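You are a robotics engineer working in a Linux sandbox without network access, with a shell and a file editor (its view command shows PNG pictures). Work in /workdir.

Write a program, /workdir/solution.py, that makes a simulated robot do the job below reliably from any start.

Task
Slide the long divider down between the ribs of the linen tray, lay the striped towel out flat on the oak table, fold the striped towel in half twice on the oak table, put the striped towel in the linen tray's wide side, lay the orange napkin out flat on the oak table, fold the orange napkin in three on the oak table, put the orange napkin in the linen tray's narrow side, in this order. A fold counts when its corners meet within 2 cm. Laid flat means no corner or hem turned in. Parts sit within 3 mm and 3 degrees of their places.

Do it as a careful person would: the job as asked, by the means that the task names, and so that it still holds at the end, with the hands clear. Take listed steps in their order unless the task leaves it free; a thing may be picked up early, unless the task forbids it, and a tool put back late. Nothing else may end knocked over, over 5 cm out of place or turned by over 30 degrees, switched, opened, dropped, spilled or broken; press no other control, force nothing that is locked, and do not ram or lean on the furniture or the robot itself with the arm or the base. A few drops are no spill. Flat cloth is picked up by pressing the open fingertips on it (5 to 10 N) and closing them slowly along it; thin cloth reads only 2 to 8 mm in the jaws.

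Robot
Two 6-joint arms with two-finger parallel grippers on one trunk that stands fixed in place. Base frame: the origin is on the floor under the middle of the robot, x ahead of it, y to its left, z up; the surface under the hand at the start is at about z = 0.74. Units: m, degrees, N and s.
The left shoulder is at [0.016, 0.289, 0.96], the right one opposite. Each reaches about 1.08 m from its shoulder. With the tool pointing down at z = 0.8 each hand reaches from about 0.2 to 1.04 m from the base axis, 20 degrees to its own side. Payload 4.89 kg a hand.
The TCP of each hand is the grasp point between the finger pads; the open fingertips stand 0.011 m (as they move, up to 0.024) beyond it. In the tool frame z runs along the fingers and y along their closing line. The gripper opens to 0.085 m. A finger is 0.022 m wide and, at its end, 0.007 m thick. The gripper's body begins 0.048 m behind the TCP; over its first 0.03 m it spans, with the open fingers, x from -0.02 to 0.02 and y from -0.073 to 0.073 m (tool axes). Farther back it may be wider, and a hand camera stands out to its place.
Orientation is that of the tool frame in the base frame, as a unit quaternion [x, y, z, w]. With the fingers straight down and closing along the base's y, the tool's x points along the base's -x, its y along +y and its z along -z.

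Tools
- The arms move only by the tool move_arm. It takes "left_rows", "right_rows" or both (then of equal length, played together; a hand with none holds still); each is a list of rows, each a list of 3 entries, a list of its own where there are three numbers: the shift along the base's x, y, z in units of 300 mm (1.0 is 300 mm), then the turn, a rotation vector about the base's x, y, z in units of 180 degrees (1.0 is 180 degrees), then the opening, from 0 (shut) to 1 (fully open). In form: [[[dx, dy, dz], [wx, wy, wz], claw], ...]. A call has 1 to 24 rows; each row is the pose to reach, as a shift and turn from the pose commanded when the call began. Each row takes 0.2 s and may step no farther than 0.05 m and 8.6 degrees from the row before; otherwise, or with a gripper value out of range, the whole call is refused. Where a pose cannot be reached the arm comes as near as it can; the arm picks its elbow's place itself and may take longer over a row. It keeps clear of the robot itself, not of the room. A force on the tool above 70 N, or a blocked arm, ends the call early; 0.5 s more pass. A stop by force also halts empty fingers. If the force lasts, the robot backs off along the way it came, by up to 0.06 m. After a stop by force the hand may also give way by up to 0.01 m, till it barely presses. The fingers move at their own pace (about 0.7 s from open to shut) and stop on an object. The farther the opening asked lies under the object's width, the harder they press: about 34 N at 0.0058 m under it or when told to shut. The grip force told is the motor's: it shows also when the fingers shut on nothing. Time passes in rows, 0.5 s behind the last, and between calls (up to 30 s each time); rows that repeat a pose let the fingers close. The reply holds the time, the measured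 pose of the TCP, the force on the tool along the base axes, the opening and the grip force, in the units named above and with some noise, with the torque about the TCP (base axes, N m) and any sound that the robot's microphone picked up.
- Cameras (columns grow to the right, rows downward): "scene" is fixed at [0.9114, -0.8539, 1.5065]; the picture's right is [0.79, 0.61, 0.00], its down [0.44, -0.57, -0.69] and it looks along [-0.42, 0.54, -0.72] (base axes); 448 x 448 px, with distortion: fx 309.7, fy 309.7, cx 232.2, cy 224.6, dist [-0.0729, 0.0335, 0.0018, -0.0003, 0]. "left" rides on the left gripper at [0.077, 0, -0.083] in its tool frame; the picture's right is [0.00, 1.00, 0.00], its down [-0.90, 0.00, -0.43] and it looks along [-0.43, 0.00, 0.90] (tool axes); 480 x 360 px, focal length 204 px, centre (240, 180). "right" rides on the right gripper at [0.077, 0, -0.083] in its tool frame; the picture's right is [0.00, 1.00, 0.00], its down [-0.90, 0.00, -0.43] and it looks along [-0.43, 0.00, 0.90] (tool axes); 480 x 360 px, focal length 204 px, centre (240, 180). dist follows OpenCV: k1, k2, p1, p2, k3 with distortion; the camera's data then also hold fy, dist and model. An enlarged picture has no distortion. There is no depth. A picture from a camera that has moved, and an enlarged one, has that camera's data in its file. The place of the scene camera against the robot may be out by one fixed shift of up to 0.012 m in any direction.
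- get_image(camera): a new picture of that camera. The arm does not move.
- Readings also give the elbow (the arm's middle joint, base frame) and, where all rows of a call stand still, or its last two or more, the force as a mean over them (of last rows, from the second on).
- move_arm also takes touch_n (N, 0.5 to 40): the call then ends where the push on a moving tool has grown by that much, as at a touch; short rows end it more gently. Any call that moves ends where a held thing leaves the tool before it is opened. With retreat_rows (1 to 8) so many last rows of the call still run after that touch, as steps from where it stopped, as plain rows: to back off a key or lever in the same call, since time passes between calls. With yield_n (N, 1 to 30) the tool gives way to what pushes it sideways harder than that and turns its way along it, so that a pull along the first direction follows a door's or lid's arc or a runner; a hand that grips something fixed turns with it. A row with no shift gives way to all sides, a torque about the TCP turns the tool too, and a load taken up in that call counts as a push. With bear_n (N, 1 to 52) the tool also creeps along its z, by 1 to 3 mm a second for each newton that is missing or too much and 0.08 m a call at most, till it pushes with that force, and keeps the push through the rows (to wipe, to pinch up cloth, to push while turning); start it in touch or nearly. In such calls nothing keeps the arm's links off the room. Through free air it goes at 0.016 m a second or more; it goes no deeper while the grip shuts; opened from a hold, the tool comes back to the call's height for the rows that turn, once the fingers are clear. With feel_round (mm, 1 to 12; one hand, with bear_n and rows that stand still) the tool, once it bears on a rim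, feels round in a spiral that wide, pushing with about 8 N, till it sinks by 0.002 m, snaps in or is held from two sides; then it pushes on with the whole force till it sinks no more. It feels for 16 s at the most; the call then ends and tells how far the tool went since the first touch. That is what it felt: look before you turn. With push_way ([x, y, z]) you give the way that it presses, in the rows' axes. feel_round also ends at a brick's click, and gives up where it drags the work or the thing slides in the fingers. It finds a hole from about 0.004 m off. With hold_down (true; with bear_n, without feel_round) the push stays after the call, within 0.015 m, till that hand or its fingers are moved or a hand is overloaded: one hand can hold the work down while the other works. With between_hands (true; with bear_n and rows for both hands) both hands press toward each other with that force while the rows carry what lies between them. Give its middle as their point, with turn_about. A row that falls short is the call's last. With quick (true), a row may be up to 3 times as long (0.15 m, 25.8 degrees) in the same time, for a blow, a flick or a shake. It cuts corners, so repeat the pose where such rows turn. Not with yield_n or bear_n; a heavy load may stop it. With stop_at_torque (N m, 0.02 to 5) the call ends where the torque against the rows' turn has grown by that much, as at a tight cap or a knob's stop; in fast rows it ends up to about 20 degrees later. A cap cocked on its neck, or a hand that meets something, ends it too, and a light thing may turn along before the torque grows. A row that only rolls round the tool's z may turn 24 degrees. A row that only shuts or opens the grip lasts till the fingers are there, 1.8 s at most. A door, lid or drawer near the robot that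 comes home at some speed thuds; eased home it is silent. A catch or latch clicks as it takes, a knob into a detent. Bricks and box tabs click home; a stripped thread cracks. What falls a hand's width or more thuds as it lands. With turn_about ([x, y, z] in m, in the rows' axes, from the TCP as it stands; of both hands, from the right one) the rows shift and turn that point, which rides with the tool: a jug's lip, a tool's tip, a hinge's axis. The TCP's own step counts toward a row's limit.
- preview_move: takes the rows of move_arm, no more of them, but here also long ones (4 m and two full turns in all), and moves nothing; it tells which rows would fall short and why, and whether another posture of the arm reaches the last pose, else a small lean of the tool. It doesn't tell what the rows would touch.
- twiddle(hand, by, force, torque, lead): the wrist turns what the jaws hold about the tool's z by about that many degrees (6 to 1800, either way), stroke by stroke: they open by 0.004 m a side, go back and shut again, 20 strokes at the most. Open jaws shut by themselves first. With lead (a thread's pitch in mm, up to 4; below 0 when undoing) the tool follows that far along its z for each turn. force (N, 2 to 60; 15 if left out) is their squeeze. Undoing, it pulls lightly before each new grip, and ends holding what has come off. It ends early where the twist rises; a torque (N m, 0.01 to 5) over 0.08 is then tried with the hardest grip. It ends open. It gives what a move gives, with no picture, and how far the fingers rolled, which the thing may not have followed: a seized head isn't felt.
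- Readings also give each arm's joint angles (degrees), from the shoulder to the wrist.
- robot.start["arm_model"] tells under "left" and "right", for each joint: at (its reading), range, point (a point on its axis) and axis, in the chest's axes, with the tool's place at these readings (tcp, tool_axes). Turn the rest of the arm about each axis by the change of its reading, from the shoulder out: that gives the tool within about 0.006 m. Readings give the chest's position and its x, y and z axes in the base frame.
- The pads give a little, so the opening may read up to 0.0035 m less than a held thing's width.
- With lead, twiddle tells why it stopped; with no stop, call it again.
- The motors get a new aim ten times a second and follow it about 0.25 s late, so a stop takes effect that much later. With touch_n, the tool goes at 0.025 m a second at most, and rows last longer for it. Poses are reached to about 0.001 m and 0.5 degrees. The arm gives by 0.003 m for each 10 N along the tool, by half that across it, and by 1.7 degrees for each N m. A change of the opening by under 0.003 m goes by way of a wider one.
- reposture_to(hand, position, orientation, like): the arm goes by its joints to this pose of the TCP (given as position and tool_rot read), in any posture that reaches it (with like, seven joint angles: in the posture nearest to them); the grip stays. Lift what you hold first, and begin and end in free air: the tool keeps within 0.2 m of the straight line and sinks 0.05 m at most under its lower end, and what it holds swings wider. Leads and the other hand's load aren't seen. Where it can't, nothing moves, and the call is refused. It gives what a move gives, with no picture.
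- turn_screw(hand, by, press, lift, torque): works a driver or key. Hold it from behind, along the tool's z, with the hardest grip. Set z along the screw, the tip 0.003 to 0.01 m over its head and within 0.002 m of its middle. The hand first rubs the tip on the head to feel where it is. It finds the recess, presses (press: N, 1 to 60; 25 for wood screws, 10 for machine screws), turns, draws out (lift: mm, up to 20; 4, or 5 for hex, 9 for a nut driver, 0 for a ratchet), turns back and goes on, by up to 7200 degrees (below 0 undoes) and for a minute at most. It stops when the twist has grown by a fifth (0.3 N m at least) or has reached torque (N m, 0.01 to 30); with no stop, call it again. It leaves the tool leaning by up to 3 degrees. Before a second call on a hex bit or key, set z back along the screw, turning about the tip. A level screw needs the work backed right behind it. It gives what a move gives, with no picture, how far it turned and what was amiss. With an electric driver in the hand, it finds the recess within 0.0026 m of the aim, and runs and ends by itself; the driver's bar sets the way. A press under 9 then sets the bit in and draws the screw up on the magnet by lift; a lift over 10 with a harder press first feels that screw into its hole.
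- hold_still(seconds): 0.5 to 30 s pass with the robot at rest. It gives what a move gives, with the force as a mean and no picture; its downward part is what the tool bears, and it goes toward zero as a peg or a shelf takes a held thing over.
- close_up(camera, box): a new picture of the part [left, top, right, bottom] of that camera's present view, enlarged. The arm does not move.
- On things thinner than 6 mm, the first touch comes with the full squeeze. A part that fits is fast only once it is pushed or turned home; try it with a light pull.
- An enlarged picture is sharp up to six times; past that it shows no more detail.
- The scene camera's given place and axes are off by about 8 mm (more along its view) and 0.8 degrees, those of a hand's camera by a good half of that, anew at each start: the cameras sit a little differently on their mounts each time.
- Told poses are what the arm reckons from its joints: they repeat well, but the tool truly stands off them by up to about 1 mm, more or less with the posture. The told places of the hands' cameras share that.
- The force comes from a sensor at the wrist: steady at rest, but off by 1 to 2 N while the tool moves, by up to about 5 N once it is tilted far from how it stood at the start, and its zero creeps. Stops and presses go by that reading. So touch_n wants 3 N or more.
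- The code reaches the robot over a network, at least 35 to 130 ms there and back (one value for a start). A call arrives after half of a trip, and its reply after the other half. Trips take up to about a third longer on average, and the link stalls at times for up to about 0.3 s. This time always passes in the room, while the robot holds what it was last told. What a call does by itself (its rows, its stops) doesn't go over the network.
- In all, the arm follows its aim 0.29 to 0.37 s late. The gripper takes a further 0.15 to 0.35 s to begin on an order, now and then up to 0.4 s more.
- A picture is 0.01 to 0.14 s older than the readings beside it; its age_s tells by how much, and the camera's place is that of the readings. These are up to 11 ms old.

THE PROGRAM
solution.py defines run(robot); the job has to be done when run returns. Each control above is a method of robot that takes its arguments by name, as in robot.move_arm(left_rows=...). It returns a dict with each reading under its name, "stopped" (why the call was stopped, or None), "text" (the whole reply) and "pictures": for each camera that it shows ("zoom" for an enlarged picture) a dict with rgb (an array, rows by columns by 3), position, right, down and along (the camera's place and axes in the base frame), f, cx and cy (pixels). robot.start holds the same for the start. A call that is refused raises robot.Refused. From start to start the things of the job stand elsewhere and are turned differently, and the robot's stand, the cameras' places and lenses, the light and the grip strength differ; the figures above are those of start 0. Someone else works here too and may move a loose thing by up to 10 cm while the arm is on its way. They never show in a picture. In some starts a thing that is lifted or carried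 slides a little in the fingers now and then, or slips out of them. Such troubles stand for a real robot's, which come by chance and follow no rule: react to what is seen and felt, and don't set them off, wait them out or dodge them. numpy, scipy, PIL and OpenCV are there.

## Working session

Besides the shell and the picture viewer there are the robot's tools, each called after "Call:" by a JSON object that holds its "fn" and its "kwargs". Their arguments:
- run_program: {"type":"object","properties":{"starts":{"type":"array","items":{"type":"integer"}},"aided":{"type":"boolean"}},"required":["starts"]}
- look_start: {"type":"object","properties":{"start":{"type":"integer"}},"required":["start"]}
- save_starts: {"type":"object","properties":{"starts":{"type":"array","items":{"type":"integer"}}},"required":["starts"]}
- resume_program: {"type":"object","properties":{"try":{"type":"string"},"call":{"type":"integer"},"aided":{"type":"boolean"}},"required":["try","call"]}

Start 0 reads:
time: 0.0
left_position: [0.5488, 0.1122, 1.0162]
left_tool_rot: [0.0, 1.0, 0.0, -0.001]
left_contact_force: [0.0, 0.0, 0.0]
left_moment: [0.0, 0.0, 0.0]
left_gripper_width: 0.0853
left_gripper_force: 0.2
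left_joint angles: [18.8, 12.0, 0.0, 95.5, 107.4, 90.0, 18.8]
left_elbow: [0.1409, 0.3849, 1.3761]
right_position: [0.507, -0.3521, 1.0887]
right_tool_rot: [0.0, 1.0, 0.0, 0.0]
right_contact_force: [0.0, 0.0, 0.0]
right_moment: [0.0, 0.0, 0.0]
right_gripper_width: 0.0853
right_gripper_force: 0.0
right_joint angles: [-8.6, -7.7, 0.0, 105.1, 97.4, 90.0, -8.6]
right_elbow: [0.0049, -0.405, 1.3808]
chest position: [0.0, -0.0, 0.9602]
chest axes: [[1.0, 0.0, 0.0], [0.0, 1.0, 0.0], [0.0, 0.0, 1.0]]
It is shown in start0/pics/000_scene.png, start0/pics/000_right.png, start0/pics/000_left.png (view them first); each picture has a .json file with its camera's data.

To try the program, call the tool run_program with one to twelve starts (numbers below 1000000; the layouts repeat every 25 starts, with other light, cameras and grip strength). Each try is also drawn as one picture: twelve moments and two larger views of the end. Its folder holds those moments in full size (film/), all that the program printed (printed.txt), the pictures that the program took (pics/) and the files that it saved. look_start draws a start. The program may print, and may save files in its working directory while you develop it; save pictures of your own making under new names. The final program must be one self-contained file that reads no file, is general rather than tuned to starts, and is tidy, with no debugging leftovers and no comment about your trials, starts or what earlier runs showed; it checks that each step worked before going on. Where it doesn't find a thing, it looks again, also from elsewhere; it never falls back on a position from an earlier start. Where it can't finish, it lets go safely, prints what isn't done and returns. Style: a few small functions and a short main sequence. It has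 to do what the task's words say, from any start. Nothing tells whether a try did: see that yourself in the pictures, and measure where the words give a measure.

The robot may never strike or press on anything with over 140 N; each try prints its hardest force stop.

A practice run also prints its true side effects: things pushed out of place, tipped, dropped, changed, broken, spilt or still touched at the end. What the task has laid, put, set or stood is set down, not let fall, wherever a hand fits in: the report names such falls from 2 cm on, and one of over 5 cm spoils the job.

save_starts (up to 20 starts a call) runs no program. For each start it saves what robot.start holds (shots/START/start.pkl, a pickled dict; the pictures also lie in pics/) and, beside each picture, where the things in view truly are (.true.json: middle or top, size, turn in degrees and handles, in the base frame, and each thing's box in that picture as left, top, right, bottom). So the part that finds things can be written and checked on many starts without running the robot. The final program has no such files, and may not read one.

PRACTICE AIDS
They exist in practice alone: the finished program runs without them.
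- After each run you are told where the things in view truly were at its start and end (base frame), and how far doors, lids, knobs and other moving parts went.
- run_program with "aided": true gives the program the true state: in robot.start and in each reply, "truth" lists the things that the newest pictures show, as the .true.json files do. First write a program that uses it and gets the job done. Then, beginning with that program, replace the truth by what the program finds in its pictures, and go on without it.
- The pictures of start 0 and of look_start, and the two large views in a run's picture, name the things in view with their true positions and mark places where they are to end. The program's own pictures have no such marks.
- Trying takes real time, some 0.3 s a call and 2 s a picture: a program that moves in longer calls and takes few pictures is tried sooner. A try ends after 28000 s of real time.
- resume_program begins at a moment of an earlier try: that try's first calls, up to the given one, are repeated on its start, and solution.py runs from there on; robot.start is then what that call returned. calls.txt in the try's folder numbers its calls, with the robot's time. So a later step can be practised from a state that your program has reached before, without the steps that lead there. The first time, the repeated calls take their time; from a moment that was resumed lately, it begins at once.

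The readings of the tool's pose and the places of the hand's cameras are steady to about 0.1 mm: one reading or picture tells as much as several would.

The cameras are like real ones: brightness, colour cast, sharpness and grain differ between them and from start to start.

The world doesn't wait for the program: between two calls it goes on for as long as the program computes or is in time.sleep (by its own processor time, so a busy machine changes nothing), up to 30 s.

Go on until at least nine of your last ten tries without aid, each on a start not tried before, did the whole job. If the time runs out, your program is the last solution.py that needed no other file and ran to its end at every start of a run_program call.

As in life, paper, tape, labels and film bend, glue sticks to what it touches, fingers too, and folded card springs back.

```bash
cd /workdir && ls -laR . | head -50 && cat start0/pics/*.json; nproc; free -g; python3 -V; pip list 2>/dev/null
```

```text
.:
total 16
drwxr-xr-x  4 agent agent 4096 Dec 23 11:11 .
drwxr-xr-x 22 root  root  4096 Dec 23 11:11 ..
drwxr-xr-x  2 agent agent 4096 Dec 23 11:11 pics
drwxr-xr-x  3 agent agent 4096 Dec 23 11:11 start0

./pics:
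total 8
drwxr-xr-x 2 agent agent 4096 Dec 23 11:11 .
drwxr-xr-x 4 agent agent 4096 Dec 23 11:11 ..

./start0:
total 12
drwxr-xr-x 3 agent agent 4096 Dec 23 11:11 .
drwxr-xr-x 4 agent agent 4096 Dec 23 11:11 ..
drwxr-xr-x 2 agent agent 4096 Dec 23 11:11 pics

./start0/pics:
total 832
drwxr-xr-x 2 agent agent   4096 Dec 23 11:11 .
drwxr-xr-x 3 agent agent   4096 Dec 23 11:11 ..
-rw-r--r-- 1 agent agent    192 Jan  1  1970 000_left.json
-rw-r--r-- 1 agent agent 256854 Jan  1  1970 000_left.png
-rw-r--r-- 1 agent agent    196 Jan  1  1970 000_right.json
-rw-r--r-- 1 agent agent 247634 Jan  1  1970 000_right.png
-rw-r--r-- 1 agent agent    277 Jan  1  1970 000_scene.json
-rw-r--r-- 1 agent agent 321935 Jan  1  1970 000_scene.png
{"position": [0.4722, 0.113, 1.0993], "right": [-0.0012, 1.0, -0.0], "down": [0.9031, 0.0011, 0.4294], "along": [0.4294, 0.0005, -0.9031], "f": 204.5, "cx": 240.0, "cy": 180.0, "age_s": 0.047}{"position": [0.4295, -0.3522, 1.1719], "right": [0.0005, 1.0, 0.0011], "down": [0.9028, -0.0009, 0.4299], "along": [0.4299, 0.0007, -0.9028], "f": 204.5, "cx": 240.0, "cy": 180.0, "age_s": 0.036}{"position": [0.9114, -0.8539, 1.5065], "right": [0.7898, 0.6134, 0.0], "down": [0.4442, -0.5719, -0.6897], "along": [-0.4231, 0.5447, -0.7241], "f": 309.7, "cx": 232.2, "cy": 224.6, "fy": 309.7, "dist": [-0.0729, 0.0335, 0.0018, -0.0003, 0], "model": "radial", "age_s": 0.031}2
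               total        used        free      shared  buff/cache   available
Mem:               3           0           3           0           0           3
Swap:              0           0           0
Python 3.13.15
```

View /workdir/start0/pics/000_scene.png

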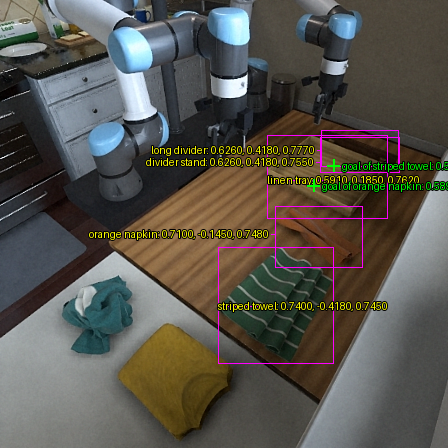

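View /workdir/start0/pics/000_right.png

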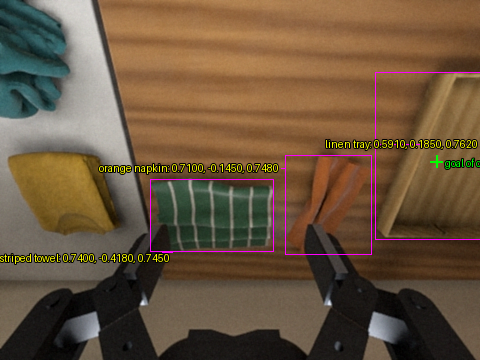

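View /workdir/start0/pics/000_left.png

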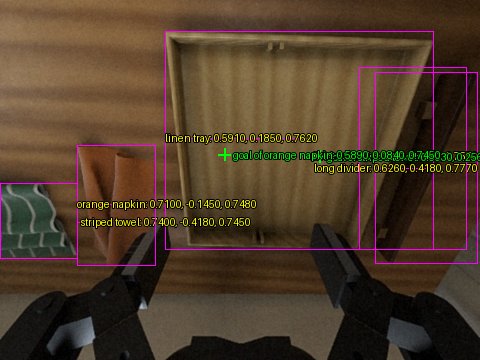

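Call:
{"fn": "save_starts", "kwargs": {"starts": [0,1,2,3,4,5,6,7,8,9,10,11,12,13,14,15,16,17,18,19]}}

```text
shots/0: start.pkl, pics/000_scene.true.json, pics/000_right.true.json, pics/000_left.true.json
shots/1: start.pkl, pics/000_scene.true.json, pics/000_right.true.json, pics/000_left.true.json
shots/2: start.pkl, pics/000_scene.true.json, pics/000_right.true.json, pics/000_left.true.json
shots/3: start.pkl, pics/000_scene.true.json, pics/000_right.true.json, pics/000_left.true.json
shots/4: start.pkl, pics/000_scene.true.json, pics/000_right.true.json, pics/000_left.true.json
shots/5: start.pkl, pics/000_scene.true.json, pics/000_right.true.json, pics/000_left.true.json
shots/6: start.pkl, pics/000_scene.true.json, pics/000_right.true.json, pics/000_left.true.json
shots/7: start.pkl, pics/000_scene.true.json, pics/000_right.true.json, pics/000_left.true.json
shots/8: start.pkl, pics/000_scene.true.json, pics/000_right.true.json, pics/000_left.true.json
shots/9: start.pkl, pics/000_scene.true.json, pics/000_right.true.json, pics/000_left.true.json
shots/10: start.pkl, pics/000_scene.true.json, pics/000_right.true.json, pics/000_left.true.json
shots/11: start.pkl, pics/000_scene.true.json, pics/000_right.true.json, pics/000_left.true.json
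shots/12: start.pkl, pics/000_scene.true.json, pics/000_right.true.json, pics/000_left.true.json
shots/13: start.pkl, pics/000_scene.true.json, pics/000_right.true.json, pics/000_left.true.json
shots/14: start.pkl, pics/000_scene.true.json, pics/000_right.true.json, pics/000_left.true.json
shots/15: start.pkl, pics/000_scene.true.json, pics/000_right.true.json, pics/000_left.true.json
shots/16: start.pkl, pics/000_scene.true.json, pics/000_right.true.json, pics/000_left.true.json
shots/17: start.pkl, pics/000_scene.true.json, pics/000_right.true.json, pics/000_left.true.json
shots/18: start.pkl, pics/000_scene.true.json, pics/000_right.true.json, pics/000_left.true.json
shots/19: start.pkl, pics/000_scene.true.json, pics/000_right.true.json, pics/000_left.true.json
```

Call:
{"fn": "look_start", "kwargs": {"start": 1}}

```text
time: 0.0
left_position: [0.6135, 0.2417, 1.0727]
left_tool_rot: [-0.001, 1.0, 0.0, 0.0]
left_contact_force: [0.0, 0.0, 0.0]
left_moment: [0.0, 0.0, 0.0]
left_gripper_width: 0.0853
left_gripper_force: 0.0
left_joint angles: [4.5, 10.7, 0.0, 88.5, 99.2, 90.0, 4.6]
left_elbow: [0.138, 0.407, 1.378]
right_position: [0.6656, -0.3351, 1.0912]
right_tool_rot: [0.0, 1.0, 0.0, 0.0]
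right_contact_force: [0.0, 0.0, 0.0]
right_moment: [0.0, 0.0, 0.0]
right_gripper_width: 0.0853
right_gripper_force: 0.1
right_joint angles: [-4.7, 14.5, 0.0, 81.0, 95.5, 90.0, -4.7]
right_elbow: [0.1671, -0.422, 1.3709]
chest position: [-0.0001, 0.0002, 0.9601]
chest axes: [[1.0, 0.0004, 0.0], [-0.0004, 1.0, 0.0], [0.0, 0.0, 1.0]]
pictures: runs/002_start1/pics/000_scene.png, runs/002_start1/pics/000_right.png, runs/002_start1/pics/000_left.png
```

Call:
{"fn": "save_starts", "kwargs": {"starts": [20,21,22,23,24]}}

```text
shots/20: start.pkl, pics/000_scene.true.json, pics/000_right.true.json, pics/000_left.true.json
shots/21: start.pkl, pics/000_scene.true.json, pics/000_right.true.json, pics/000_left.true.json
shots/22: start.pkl, pics/000_scene.true.json, pics/000_right.true.json, pics/000_left.true.json
shots/23: start.pkl, pics/000_scene.true.json, pics/000_right.true.json, pics/000_left.true.json
shots/24: start.pkl, pics/000_scene.true.json, pics/000_right.true.json, pics/000_left.true.json
```

```bash
cd /workdir && ls shots/0 shots/0/pics; for f in shots/0/pics/*.true.json; do echo $f; cat $f; echo; done; python3 -c "
import pickle
d=pickle.load(open('shots/0/start.pkl','rb'))
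for k,v in d.items():
    if k=='pictures':
        for c,p in v.items(): print(c,{a:(b if a!='rgb' else b.shape) for a,b in p.items()})
    else: print(k,v)
import numpy,scipy,cv2,PIL
print(numpy.__version__,scipy.__version__,cv2.__version__,PIL.__version__)
"; python3 -c "import matplotlib"; python3 -c "import mujoco"; python3 -c "import skimage"; which gcc g++ cc
```

```text
shots/0:
pics
start.pkl

shots/0/pics:
000_left.json
000_left.png
000_left.true.json
000_right.json
000_right.png
000_right.true.json
000_scene.json
000_scene.png
000_scene.true.json
shots/0/pics/000_left.true.json
{"time_s": 0.0, "things": [{"name": "linen tray", "centre": [0.591, 0.185, 0.762], "size": [0.35, 0.36, 0.045], "yaw": -92.0, "tilt": 0, "foot_top_z": [0.74, 0.785], "box": [165, 31, 433, 249]}, {"name": "long divider", "centre": [0.626, 0.418, 0.777], "size": [0.344, 0.008, 0.05], "yaw": 0.0, "tilt": 0, "foot_top_z": [0.752, 0.802], "box": [375, 72, 477, 263]}, {"name": "striped towel", "centre": [0.74, -0.418, 0.745], "corners": [[0.644, -0.277, 0.741], [0.63, -0.559, 0.758], [0.855, -0.56, 0.741], [0.835, -0.274, 0.741]], "top_z": 0.767, "own_corners": [[0.664, -0.275, 0.741], [0.654, -0.558, 0.741], [0.855, -0.56, 0.741], [0.835, -0.274, 0.741]], "lies_open": 0.48, "box": [0, 183, 77, 258]}, {"name": "oak table", "top": [0.58, 0.02, 0.74], "size": [1.2, 0.78], "yaw": -90.0}, {"name": "linen tray's wide side", "top": [0.593, 0.256, 0.745], "size": [0.194, 0.344], "yaw": -92.0}, {"name": "orange napkin", "centre": [0.71, -0.145, 0.748], "corners": [[0.569, -0.175, 0.741], [0.812, -0.228, 0.741], [0.861, -0.111, 0.741], [0.604, -0.048, 0.741]], "top_z": 0.773, "own_corners": [[0.571, -0.144, 0.742], [0.812, -0.228, 0.741], [0.861, -0.111, 0.741], [0.604, -0.048, 0.741]], "lies_open":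 0.45, "box": [77, 145, 155, 265]}, {"name": "linen tray's narrow side", "top": [0.589, 0.084, 0.745], "size": [0.134, 0.344], "yaw": -92.0}, {"name": "divider stand", "centre": [0.626, 0.418, 0.755], "size": [0.36, 0.07, 0.03], "yaw": 0.0, "tilt": 0, "foot_top_z": [0.74, 0.77], "box": [359, 67, 466, 249]}]}
shots/0/pics/000_right.true.json
{"time_s": 0.0, "things": [{"name": "linen tray", "centre": [0.591, 0.185, 0.762], "size": [0.35, 0.36, 0.045], "yaw": -92.0, "tilt": 0, "foot_top_z": [0.74, 0.785], "box": [375, 72, 480, 239]}, {"name": "long divider", "centre": [0.626, 0.418, 0.777], "size": [0.344, 0.008, 0.05], "yaw": 0.0, "tilt": 0, "foot_top_z": [0.752, 0.802]}, {"name": "striped towel", "centre": [0.74, -0.418, 0.745], "corners": [[0.644, -0.277, 0.741], [0.63, -0.559, 0.758], [0.855, -0.56, 0.741], [0.835, -0.274, 0.741]], "top_z": 0.767, "own_corners": [[0.664, -0.275, 0.741], [0.654, -0.558, 0.741], [0.855, -0.56, 0.741], [0.835, -0.274, 0.741]], "lies_open": 0.48, "box": [150, 179, 273, 251]}, {"name": "oak table", "top": [0.58, 0.02, 0.74], "size": [1.2, 0.78], "yaw": -90.0}, {"name": "linen tray's wide side", "top": [0.593, 0.256, 0.745], "size": [0.194, 0.344], "yaw": -92.0}, {"name": "orange napkin", "centre": [0.71, -0.145, 0.748], "corners": [[0.569, -0.175, 0.741], [0.812, -0.228, 0.741], [0.861, -0.111, 0.741], [0.604, -0.048, 0.741]], "top_z": 0.773, "own_corners": [[0.571, -0.144, 0.742], [0.812, -0.228, 0.741], [0.861, -0.111, 0.741], [0.604, -0.048, 0.741]], "lies_open": 0.45, "box": [285, 155, 371, 254]}, {"name": "linen tray's narrow side", "top": [0.589, 0.084, 0.745], "size": [0.134, 0.344], "yaw": -92.0}, {"name": "divider stand", "centre": [0.626, 0.418, 0.755], "size": [0.36, 0.07, 0.03], "yaw": 0.0, "tilt": 0, "foot_top_z": [0.74, 0.77]}]}
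shots/0/pics/000_scene.true.json
{"time_s": 0.0, "things": [{"name": "linen tray", "centre": [0.591, 0.185, 0.762], "size": [0.35, 0.36, 0.045], "yaw": -92.0, "tilt": 0, "foot_top_z": [0.74, 0.785], "box": [267, 135, 387, 218]}, {"name": "long divider", "centre": [0.626, 0.418, 0.777], "size": [0.344, 0.008, 0.05], "yaw": 0.0, "tilt": 0, "foot_top_z": [0.752, 0.802], "box": [321, 130, 398, 166]}, {"name": "striped towel", "centre": [0.74, -0.418, 0.745], "corners": [[0.644, -0.277, 0.741], [0.63, -0.559, 0.758], [0.855, -0.56, 0.741], [0.835, -0.274, 0.741]], "top_z": 0.767, "own_corners": [[0.664, -0.275, 0.741], [0.654, -0.558, 0.741], [0.855, -0.56, 0.741], [0.835, -0.274, 0.741]], "lies_open": 0.48, "box": [218, 247, 333, 363]}, {"name": "oak table", "top": [0.58, 0.02, 0.74], "size": [1.2, 0.78], "yaw": -90.0}, {"name": "linen tray's wide side", "top": [0.593, 0.256, 0.745], "size": [0.194, 0.344], "yaw": -92.0}, {"name": "orange napkin", "centre": [0.71, -0.145, 0.748], "corners": [[0.569, -0.175, 0.741], [0.812, -0.228, 0.741], [0.861, -0.111, 0.741], [0.604, -0.048, 0.741]], "top_z": 0.773, "own_corners": [[0.571, -0.144, 0.742], [0.812, -0.228, 0.741], [0.861, -0.111, 0.741], [0.604, -0.048, 0.741]], "lies_open": 0.45, "box": [275, 206, 362, 267]}, {"name": "linen tray's narrow side", "top": [0.589, 0.084, 0.745], "size": [0.134, 0.344], "yaw": -92.0}, {"name": "divider stand", "centre": [0.626, 0.418, 0.755], "size": [0.36, 0.07, 0.03], "yaw": 0.0, "tilt": 0, "foot_top_z": [0.74, 0.77], "box": [320, 137, 399, 172]}]}
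stopped None
text time: 0.0
left_position: [0.5488, 0.1122, 1.0162]
left_tool_rot: [0.0, 1.0, 0.0, -0.001]
left_contact_force: [0.0, 0.0, 0.0]
left_moment: [0.0, 0.0, 0.0]
left_gripper_width: 0.0853
left_gripper_force: 0.2
left_joint angles: [18.8, 12.0, 0.0, 95.5, 107.4, 90.0, 18.8]
left_elbow: [0.1409, 0.3849, 1.3761]
right_position: [0.507, -0.3521, 1.0887]
right_tool_rot: [0.0, 1.0, 0.0, 0.0]
right_contact_force: [0.0, 0.0, 0.0]
right_moment: [0.0, 0.0, 0.0]
right_gripper_width: 0.0853
right_gripper_force: 0.0
right_joint angles: [-8.6, -7.7, 0.0, 105.1, 97.4, 90.0, -8.6]
right_elbow: [0.0049, -0.405, 1.3808]
chest position: [0.0, -0.0, 0.9602]
chest axes: [[1.0, 0.0, 0.0], [0.0, 1.0, 0.0], [0.0, 0.0, 1.0]]
time 0.0
left_position [0.5488, 0.1122, 1.0162]
left_tool_rot [0.0, 1.0, 0.0, -0.001]
left_contact_force [0.0, 0.0, 0.0]
left_moment [0.0, 0.0, 0.0]
left_gripper_width 0.0853
left_gripper_force 0.2
left_joint angles [18.8, 12.0, 0.0, 95.5, 107.4, 90.0, 18.8]
left_elbow [0.1409, 0.3849, 1.3761]
right_position [0.507, -0.3521, 1.0887]
right_tool_rot [0.0, 1.0, 0.0, 0.0]
right_contact_force [0.0, 0.0, 0.0]
right_moment [0.0, 0.0, 0.0]
right_gripper_width 0.0853
right_gripper_force 0.0
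right_joint angles [-8.6, -7.7, 0.0, 105.1, 97.4, 90.0, -8.6]
right_elbow [0.0049, -0.405, 1.3808]
chest position [0.0, -0.0, 0.9602]
chest axes [[1.0, 0.0, 0.0], [0.0, 1.0, 0.0], [0.0, 0.0, 1.0]]
scene {'position': array([ 0.9114, -0.8539,  1.5065]), 'right': array([0.7898, 0.6134, 0.    ]), 'down': array([ 0.4442, -0.5719, -0.6897]), 'along': array([-0.4231,  0.5447, -0.7241]), 'f': 309.7, 'cx': 232.2, 'cy': 224.6, 'fy': 309.7, 'dist': array([-0.0729,  0.0335,  0.0018, -0.0003,  0.    ]), 'model': 'radial', 'age_s': 0.031, 'rgb': (448, 448, 3)}
right {'position': array([ 0.4295, -0.3522,  1.1719]), 'right': array([5.0e-04, 1.0e+00, 1.1e-03]), 'down': array([ 9.028e-01, -9.000e-04,  4.299e-01]), 'along': array([ 4.299e-01,  7.000e-04, -9.028e-01]), 'f': 204.5, 'cx': 240.0, 'cy': 180.0, 'age_s': 0.036, 'rgb': (360, 480, 3)}
left {'position': array([0.4722, 0.113 , 1.0993]), 'right': array([-0.0012,  1.    , -0.    ]), 'down': array([0.9031, 0.0011, 0.4294]), 'along': array([ 4.294e-01,  5.000e-04, -9.031e-01]), 'f': 204.5, 'cx': 240.0, 'cy': 180.0, 'age_s': 0.047, 'rgb': (360, 480, 3)}
arm_model {'left': {'at': [18.77, 11.97, 0.0, 95.46, 107.38, 89.96, 18.81], 'range': [[-170.0, 170.0], [-95.0, 112.0], [0.0, 0.0], [2.0, 164.0], [-66.0, 273.0], [-170.0, 170.0], [-175.0, 175.0]], 'point': [[0.06, 0.42, 0.0], [0.0156, 0.2893, 0.0], [0.0156, 0.2893, 0.0], [0.1412, 0.385, 0.4158], [0.4953, 0.2646, 0.2983], [0.4545, 0.1444, 0.2983], [0.549, 0.1122, 0.1982]], 'axis': [[0.0, 0.0, -1.0], [0.3218, 0.9468, 0.0], [0.0, 0.0, 0.0], [0.3218, 0.9468, 0.0], [-0.3218, -0.9468, 0.0], [0.9468, -0.3218, -0.0009], [0.001, 0.0004, 1.0]], 'slides': [False, False, False, False, False, False, False], 'tcp': [0.5489, 0.1121, 0.0562], 'tool_axes': [[-1.0, -0.0007, 0.001], [-0.0007, 1.0, -0.0004], [-0.001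, -0.0004, -1.0]]}, 'right': {'at': [-8.62, -7.7, 0.0, 105.08, 97.35, 89.98, -8.58], 'range': [[-170.0, 170.0], [-95.0, 112.0], [0.0, 0.0], [2.0, 164.0], [-66.0, 273.0], [-170.0, 170.0], [-175.0, 175.0]], 'point': [[0.06, -0.42, 0.0], [0.0807, -0.2836, 0.0], [0.0807, -0.2836, 0.0], [0.0048, -0.4045, 0.4212], [0.3891, -0.4628, 0.3708], [0.4082, -0.3373, 0.3708], [0.507, -0.3522, 0.2707]], 'axis': [[0.0, 0.0, 1.0], [0.1499, 0.9887, 0.0], [0.0, 0.0, 0.0], [0.1499, 0.9887, 0.0], [-0.1499, -0.9887, 0.0], [-0.9887, 0.1499, 0.0006], [-0.0005, 0.0004, -1.0]], 'slides': [False, False, False, False, False, False, False], 'tcp': [0.5069, -0.3522, 0.1287], 'tool_axes': [[-1.0, 0.0007, 0.0005], [0.0007, 1.0, 0.0004], [-0.0005, 0.0004, -1.0]]}}
2.3.5 1.16.1 4.12.0 12.3.0Traceback (most recent call last):
  File "<string>", line 1, in <module>
    import matplotlib
ModuleNotFoundError: No module named 'matplotlib'
Traceback (most recent call last):
  File "<string>", line 1, in <module>
    import skimage
ModuleNotFoundError: No module named 'skimage'
which: no gcc in (/usr/local/sbin:/usr/local/bin:/usr/sbin:/usr/bin:/sbin:/bin)
which: no g++ in (/usr/local/sbin:/usr/local/bin:/usr/sbin:/usr/bin:/sbin:/bin)
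which: no cc in (/usr/local/sbin:/usr/local/bin:/usr/sbin:/usr/bin:/sbin:/bin)
```

View /workdir/pics/scenes0.png

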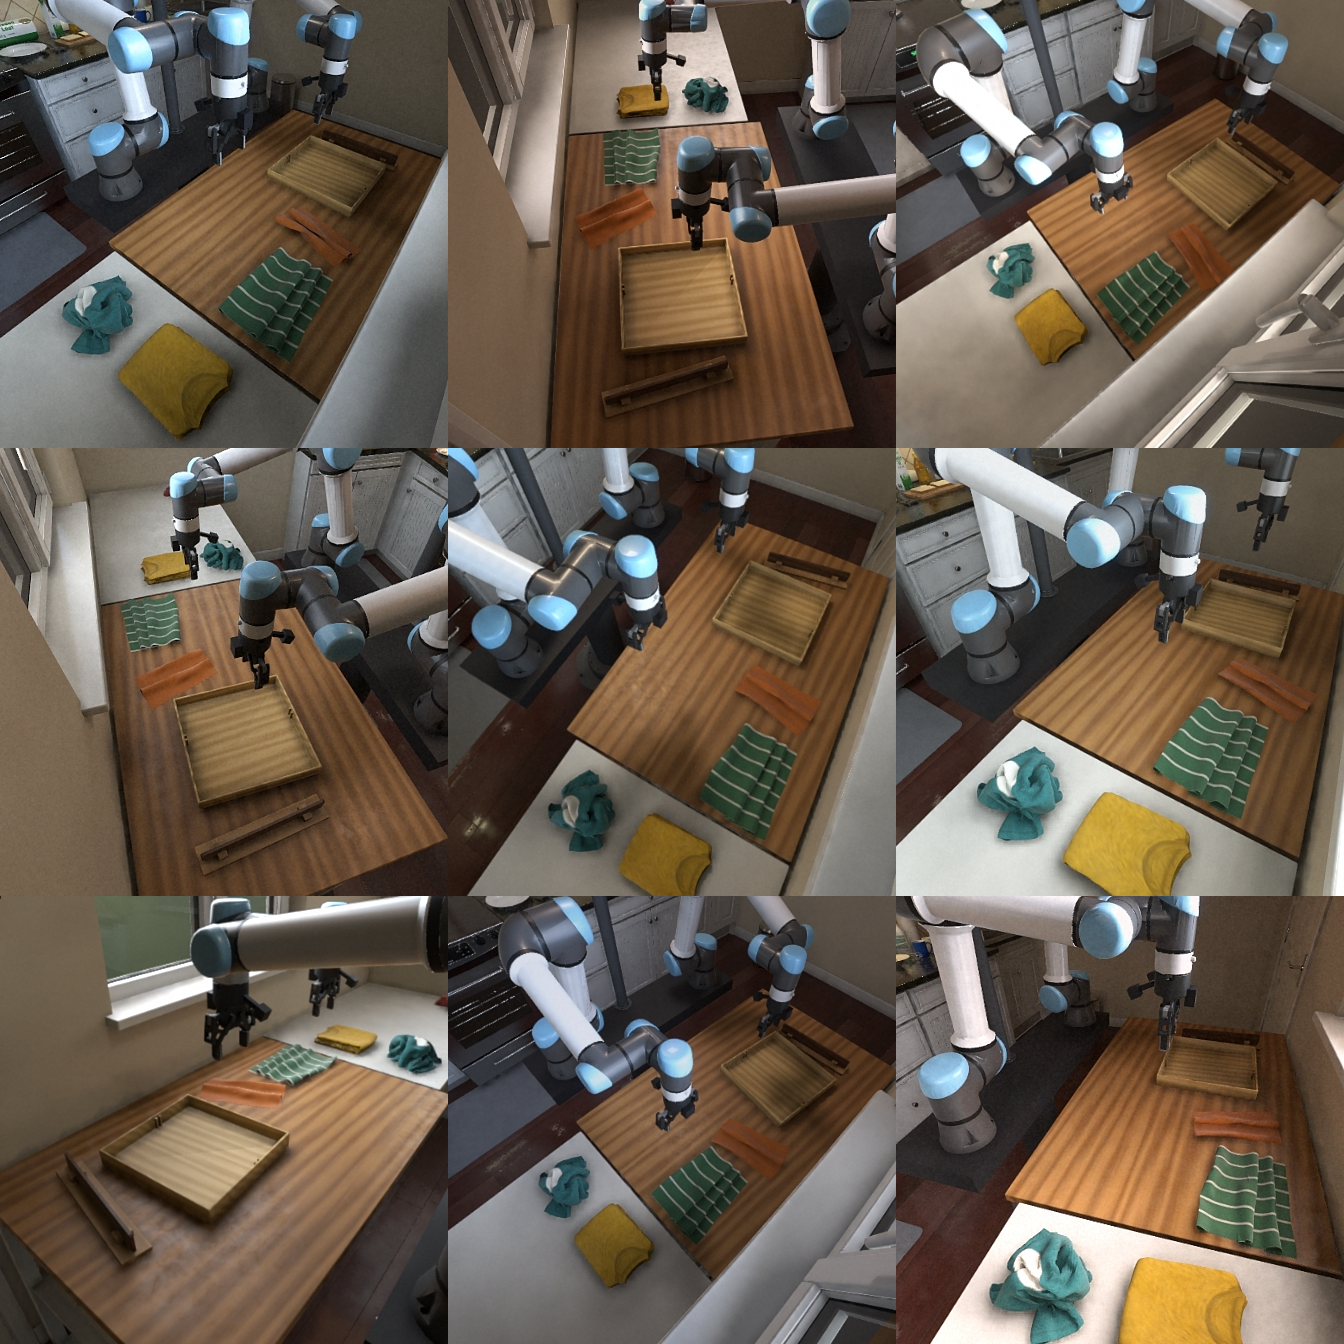

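View /workdir/pics/scenes9.png

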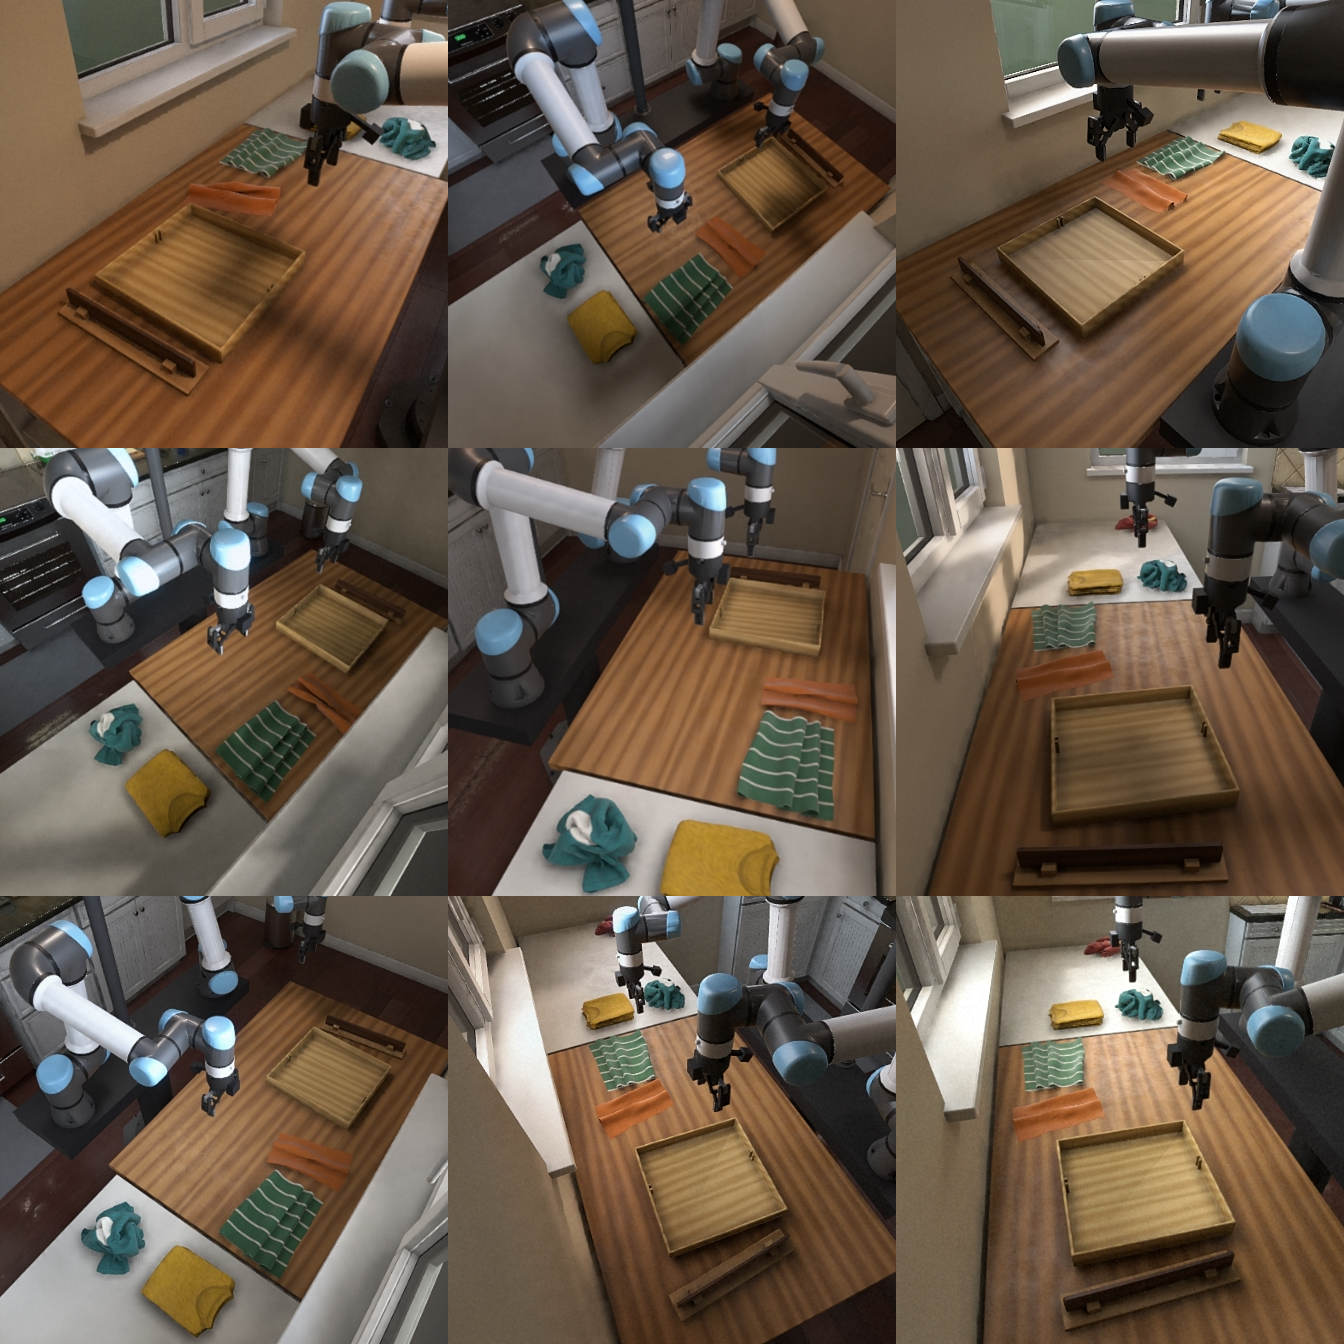

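```bash
mkdir -p /workdir/dev && cd /workdir && cat > dev/base.py <<'E'
import time, pickle
import numpy as np
import cv2
from scipy.spatial.transform import Rotation as Rot

HANDS = ("left", "right")
DOWN = Rot.from_quat([0, 1, 0, 0])

def tool(yaw=0.0, pitch=0.0, roll=0.0):
    """pitch>0: fingers lean away from the camera side (forward at yaw 0)"""
    return Rot.from_euler("z", yaw, degrees=True) * Rot.from_euler("y", -pitch, degrees=True) * Rot.from_euler("x", roll, degrees=True) * DOWN

class Bot:
    def __init__(s, robot):
        s.r = robot
        s.last = robot.start
        s.pos = {h: np.array(s.last[h + "_position"]) for h in HANDS}
        s.rot = {h: Rot.from_quat(s.last[h + "_tool_rot"]) for h in HANDS}
        s.claw = {h: (0.0 if s.last[h + "_gripper_force"] > 5 else min(1.0, max(0, s.last[h + "_gripper_width"] / 0.085))) for h in HANDS}
        s.n = 0
    def sync(s, h):
        s.pos[h] = np.array(s.last[h + "_position"]); s.rot[h] = Rot.from_quat(s.last[h + "_tool_rot"])
    def play(s, paths, **kw):
        n = len(next(iter(paths.values())))
        for i in range(0, n, 24):
            args = {}
            for h, path in paths.items():
                args[h + "_rows"] = [[((np.array(p) - s.pos[h]) / 0.3).tolist(), ((r * s.rot[h].inv()).as_rotvec() / np.pi).tolist(), float(c)] for p, r, c in path[i:i + 24]]
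            s.last = s.r.move_arm(**args, **kw)
            for h, path in paths.items():
                p, r, c = path[i:i + 24][-1]
                s.pos[h], s.rot[h], s.claw[h] = np.array(p, float), r, c
                if s.last["stopped"] or "bear_n" in kw or "yield_n" in kw:
                    s.sync(h)
            if s.last["stopped"]:
                print("   stopped:", s.last["stopped"])
                break
        return s.last
    def go(s, step=0.045, turn=8.0, hold=0, **kw):
        goals = {h: kw.pop(h) for h in HANDS if h in kw}
        full = {}
        n = 1
        for h, g in goals.items():
            g = tuple(g) + (None,) * (3 - len(g))
            p = s.pos[h] if g[0] is None else np.array(g[0], float)
            r = s.rot[h] if g[1] is None else g[1]
            c = s.claw[h] if g[2] is None else g[2]
            w = (r * s.rot[h].inv()).as_rotvec()
            full[h] = p, w, c
            n = max(n, int(np.ceil(np.linalg.norm(p - s.pos[h]) / step)), int(np.ceil(np.degrees(np.linalg.norm(w)) / turn)))
        n = max(n, kw.pop("rows", 1))
        ts = list(np.arange(1, n + 1) / n) + [1.0] * hold
        return s.play({h: [(s.pos[h] + t * (p - s.pos[h]), Rot.from_rotvec(t * w) * s.rot[h], s.claw[h] + t * (c - s.claw[h])) for t in ts] for h, (p, w, c) in full.items()}, **kw)
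    def keep(s, name, rep):
        pickle.dump(rep, open(f"{s.n:02d}_{name}.pkl", "wb")); s.n += 1
        return rep
    def pic(s, cam, name=""):
        return s.keep(cam + name, s.r.get_image(camera=cam))
    def zoom(s, cam, box, name=""):
        return s.keep(cam + "z" + name, s.r.close_up(camera=cam, box=[int(b) for b in box]))
    def say(s, tag, h):
        l = s.last
        print(f"{tag}: t={l['time']} {h} cmd={np.round(s.pos[h],4)} pos={l[h+'_position']} F={l[h+'_contact_force']} M={l[h+'_moment']} w={l[h+'_gripper_width']} gf={l[h+'_gripper_force']}")

def truth(rep):
    t = rep.get("truth")
    if isinstance(t, dict): t = t.get("things", t)
    return {x["name"]: x for x in (t or [])}
E
cat > dev/e1.py <<'E'
def run(robot):
    b = Bot(robot)
    print(type(robot.start["truth"]))
    T = truth(robot.start)
    tw = np.array(T["striped towel"]["centre"]); nk = np.array(T["orange napkin"]["centre"])
    tr = np.array(T["linen tray"]["centre"]); dv = np.array(T["long divider"]["centre"])
    t0 = time.time()
    r = b.go(right=([tw[0] - 0.05, tw[1], 0.93], tool(0, -15)), left=([dv[0] + 0.03, dv[1], 0.93], tool(0, -25)))
    print(r["text"], r.keys(), list(r["pictures"]), time.time() - t0); t0 = time.time()
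    r = b.pic("right"); print(r["text"], r.keys(), time.time() - t0); t0 = time.time()
    r = b.zoom("right", [100, 60, 380, 300]); print(r["text"], {k: v for k, v in r["pictures"]["zoom"].items() if k != "rgb"}, r["pictures"]["zoom"]["rgb"].shape, time.time() - t0); t0 = time.time()
    b.pic("left")
    b.zoom("left", [160, 0, 320, 160])
    b.go(right=([nk[0] - 0.05, nk[1], 0.93], tool(0, -15)), left=([tr[0] + 0.03, tr[1] + 0.1, 0.97], tool(0, -25)))
    print(time.time() - t0); t0 = time.time()
    b.pic("right"); b.zoom("right", [100, 60, 380, 300]); b.pic("left")
    b.zoom("left", [250, 0, 430, 180])
    b.go(right=([0.45, -0.4, 0.95], tool(0, 30)), left=([tr[0] + 0.03, tr[1] - 0.03, 0.97], tool(0, -25)))
    b.pic("left"); b.zoom("left", [200, 20, 280, 100]); b.zoom("left", [200, 250, 280, 330])
    b.pic("right")
    b.go(right=([0.45, -0.1, 1.1], tool(0, 45)), left=([tr[0] + 0.03, tr[1] + 0.2, 0.97], tool(0, -25)))
    b.pic("right")
    r = b.pic("scene")
    print(r["truth"])
    t0 = time.time()
    robot.hold_still(seconds=10); print("hold10", time.time() - t0)
E
cat dev/base.py dev/e1.py > solution.py
```

```text
(no output)
```

Call:
{"fn": "run_program", "kwargs": {"starts": [0], "aided": true}}

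```text
start 0: the program ran to its end; ended at 21 s after 19 calls; force stops 0; side effects: none; picture: runs/004_start0/film.png
truly, at the start (base frame, m): linen tray middle [0.591, 0.185, 0.762], turned -92.0 degrees; long divider middle [0.626, 0.418, 0.777], turned 0.0 degrees; striped towel middle [0.74, -0.418, 0.745], its own corners [[0.664, -0.275, 0.741], [0.654, -0.558, 0.741], [0.855, -0.56, 0.741], [0.835, -0.274, 0.741]], 48% lying open; oak table top [0.58, 0.02, 0.74], turned -90.0 degrees; linen tray's wide side top [0.593, 0.256, 0.745], turned -92.0 degrees; orange napkin middle [0.71, -0.145, 0.748], its own corners [[0.571, -0.144, 0.742], [0.812, -0.228, 0.741], [0.861, -0.111, 0.741], [0.604, -0.048, 0.741]], 45% lying open; linen tray's narrow side top [0.589, 0.084, 0.745], turned -92.0 degrees; divider stand middle [0.626, 0.418, 0.755], turned 0.0 degrees
truly, at the end (base frame, m): linen tray middle [0.591, 0.185, 0.762], turned -92.0 degrees; long divider middle [0.626, 0.418, 0.777], turned 0.0 degrees; striped towel middle [0.74, -0.418, 0.745], its own corners [[0.664, -0.275, 0.741], [0.654, -0.558, 0.741], [0.855, -0.56, 0.741], [0.835, -0.274, 0.741]], 48% lying open; oak table top [0.58, 0.02, 0.74], turned -90.0 degrees; linen tray's wide side top [0.593, 0.256, 0.745], turned -92.0 degrees; orange napkin middle [0.71, -0.145, 0.748], its own corners [[0.571, -0.144, 0.742], [0.812, -0.228, 0.741], [0.861, -0.111, 0.741], [0.604, -0.048, 0.741]], 45% lying open; linen tray's narrow side top [0.589, 0.084, 0.745], turned -92.0 degrees; divider stand middle [0.626, 0.418, 0.755], turned 0.0 degrees
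ght joints allow a turn about the tool's z of: [180.0, -160.0]
chest position: [0.0001, -0.0, 0.9602]
chest axes: [[1.0, 0.0001, -0.0001], [-0.0001, 1.0, 0.0], [0.0001, 0.0, 1.0]] dict_keys(['stopped', 'text', 'time', 'left_position', 'left_tool_rot', 'left_contact_force', 'left_moment', 'left_gripper_width', 'left_gripper_force', 'left_joint angles', 'left_elbow', 'right_position', 'right_tool_rot', 'right_contact_force', 'right_moment', 'right_gripper_width', 'right_gripper_force', 'right_joint angles', 'right_elbow', "left joints allow a turn about the tool's z of", "right joints allow a turn about the tool's z of", 'chest position', 'chest axes', 'truth', 'pictures']) [] 1.47823166847229
taken dict_keys(['stopped', 'text', 'taken', 'truth', 'pictures']) 0.5506114959716797
1.50 times; it has an f, cx and cy of its own {'position': array([ 0.6368, -0.4174,  1.0297]), 'right': array([3.e-04, 1.e+00, 0.e+00]), 'down': array([ 9.835e-01, -3.000e-04,  1.808e-01]), 'along': array([ 0.1808, -0.    , -0.9835]), 'f': 306.7, 'cx': 240.0, 'cy': 180.0, 'age_s': 0.04} (360, 480, 3) 0.42099523544311523
2.177628755569458
[{'name': 'linen tray', 'centre': [0.591, 0.185, 0.762], 'size': [0.35, 0.36, 0.045], 'yaw': -92.0, 'tilt': 0, 'foot_top_z': [0.74, 0.785]}, {'name': 'long divider', 'centre': [0.626, 0.418, 0.777], 'size': [0.344, 0.008, 0.05], 'yaw': 0.0, 'tilt': 0, 'foot_top_z': [0.752, 0.802]}, {'name': 'striped towel', 'centre': [0.74, -0.418, 0.745], 'corners': [[0.644, -0.277, 0.741], [0.63, -0.559, 0.758], [0.855, -0.56, 0.741], [0.835, -0.274, 0.741]], 'top_z': 0.767, 'own_corners': [[0.664, -0.275, 0.741], [0.654, -0.558, 0.741], [0.855, -0.56, 0.741], [0.835, -0.274, 0.741]], 'lies_open': 0.48}, {'name': 'oak table', 'top': [0.58, 0.02, 0.74], 'size': [1.2, 0.78], 'yaw':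 -90.0}, {'name': "linen tray's wide side", 'top': [0.593, 0.256, 0.745], 'size': [0.194, 0.344], 'yaw': -92.0}, {'name': 'orange napkin', 'centre': [0.71, -0.145, 0.748], 'corners': [[0.569, -0.175, 0.741], [0.812, -0.228, 0.741], [0.861, -0.111, 0.741], [0.604, -0.048, 0.741]], 'top_z': 0.773, 'own_corners': [[0.571, -0.144, 0.742], [0.812, -0.228, 0.741], [0.861, -0.111, 0.741], [0.604, -0.048, 0.741]], 'lies_open': 0.45}, {'name': "linen tray's narrow side", 'top': [0.589, 0.084, 0.745], 'size': [0.134, 0.344], 'yaw': -92.0}, {'name': 'divider stand', 'centre': [0.626, 0.418, 0.755], 'size': [0.36, 0.07, 0.03], 'yaw': 0.0, 'tilt': 0, 'foot_top_z': [0.74, 0.77]}]
hold10 5.736323595046997
```

```bash
cd /workdir; ls -R runs | tail -80
```

```text
runs/002_start1/pics:
000_left.json
000_left.png
000_right.json
000_right.png
000_scene.json
000_scene.png

runs/004_start0:
00_right.pkl
01_rightz.pkl
02_left.pkl
03_leftz.pkl
04_right.pkl
05_rightz.pkl
06_left.pkl
07_leftz.pkl
08_left.pkl
09_leftz.pkl
10_leftz.pkl
11_right.pkl
12_right.pkl
13_scene.pkl
calls.txt
film
film.png
pics
printed.txt
solution.py

runs/004_start0/film:
00_0s.png
01_0s.png
02_7s.png
03_7s.png
04_7s.png
05_10s.png
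06_10s.png
07_21s.png
08_21s.png
09_21s.png
10_21s.png
11_21s.png

runs/004_start0/pics:
000_left.json
000_left.png
000_right.json
000_right.png
000_scene.json
000_scene.png
002_right.json
002_right.png
003_zoom.json
003_zoom.png
004_left.json
004_left.png
005_zoom.json
005_zoom.png
007_right.json
007_right.png
008_zoom.json
008_zoom.png
009_left.json
009_left.png
010_zoom.json
010_zoom.png
013_left.json
013_left.png
014_zoom.json
014_zoom.png
015_zoom.json
015_zoom.png
016_right.json
016_right.png
018_right.json
018_right.png
019_scene.json
019_scene.png
```

```bash
cd /workdir; cat > dev/mont.py <<'E'
import sys,glob,os
from PIL import Image, ImageDraw
out=sys.argv[1]; cols=int(sys.argv[2]); fs=sys.argv[3:]
ims=[Image.open(f).convert('RGB') for f in fs]
sc=float(os.environ.get('SC',1))
ims=[i.resize((int(i.width*sc),int(i.height*sc)),Image.LANCZOS) for i in ims]
w=max(i.width for i in ims);h=max(i.height for i in ims)
M=Image.new('RGB',(w*cols,h*((len(ims)+cols-1)//cols)))
for k,(i,f) in enumerate(zip(ims,fs)):
    ImageDraw.Draw(i).text((2,2),'/'.join(f.replace('/pics','').split('/')[-2:]),fill=(255,255,0))
    M.paste(i,(w*(k%cols),h*(k//cols)))
M.save(out)
E
head -30 runs/004_start0/printed.txt | cut -c1-200; cat runs/004_start0/calls.txt | cut -c1-150; python3 dev/mont.py pics/m1.png 3 $(ls runs/004_start0/pics/*.png | grep -v -e 000_ -e scene -e 008)
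```

```text
<class 'list'>
time: 2.3
left_position: [0.656, 0.4179, 0.9298]
left_tool_rot: [-0.002, 0.977, 0.0, -0.215]
left_contact_force: [-0.7, 0.7, -1.0]
left_moment: [-0.09, -0.04, 0.02]
left_gripper_width: 0.0853
left_gripper_force: 0.1
left_joint angles: [-10.9, 31.8, 0.0, 77.6, 85.0, 94.6, -9.7]
left_elbow: [0.2809, 0.456, 1.321]
right_position: [0.6905, -0.4182, 0.9291]
right_tool_rot: [0.001, 0.991, -0.001, -0.131]
right_contact_force: [-0.3, 0.4, -0.1]
right_moment: [-0.05, -0.02, 0.0]
right_gripper_width: 0.0853
right_gripper_force: 0.1
right_joint angles: [-11.0, 30.5, 0.0, 80.0, 95.8, 92.9, -10.6]
right_elbow: [0.2728, -0.454, 1.3262]
left joints allow a turn about the tool's z of: [160.0, -180.0]
right joints allow a turn about the tool's z of: [180.0, -160.0]
chest position: [0.0001, -0.0, 0.9602]
chest axes: [[1.0, 0.0001, -0.0001], [-0.0001, 1.0, 0.0], [0.0001, 0.0, 1.0]] dict_keys(['stopped', 'text', 'time', 'left_position', 'left_tool_rot', 'left_contact_force', 'left_moment', 'left_gripper
taken dict_keys(['stopped', 'text', 'taken', 'truth', 'pictures']) 0.5506114959716797
1.50 times; it has an f, cx and cy of its own {'position': array([ 0.6368, -0.4174,  1.0297]), 'right': array([3.e-04, 1.e+00, 0.e+00]), 'down': array([ 9.835e-01, -3.000e-04,  1.808e-01]), 'along': a
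2.177628755569458
[{'name': 'linen tray', 'centre': [0.591, 0.185, 0.762], 'size': [0.35, 0.36, 0.045], 'yaw': -92.0, 'tilt': 0, 'foot_top_z': [0.74, 0.785]}, {'name': 'long divider', 'centre': [0.626, 0.418, 0.777], '
hold10 5.736323595046997
1 2.3 s move_arm
2 2.4 s get_image
3 2.4 s close_up
4 2.5 s get_image
5 2.6 s close_up
6 4.7 s move_arm
7 4.8 s get_image
8 4.8 s close_up
9 4.9 s get_image
10 5.0 s close_up
11 7.3 s move_arm
12 7.4 s get_image
13 7.5 s close_up
14 7.5 s close_up
15 7.6 s get_image
16 10.2 s move_arm
17 10.2 s get_image
18 10.3 s get_image
19 20.9 s hold_still
```

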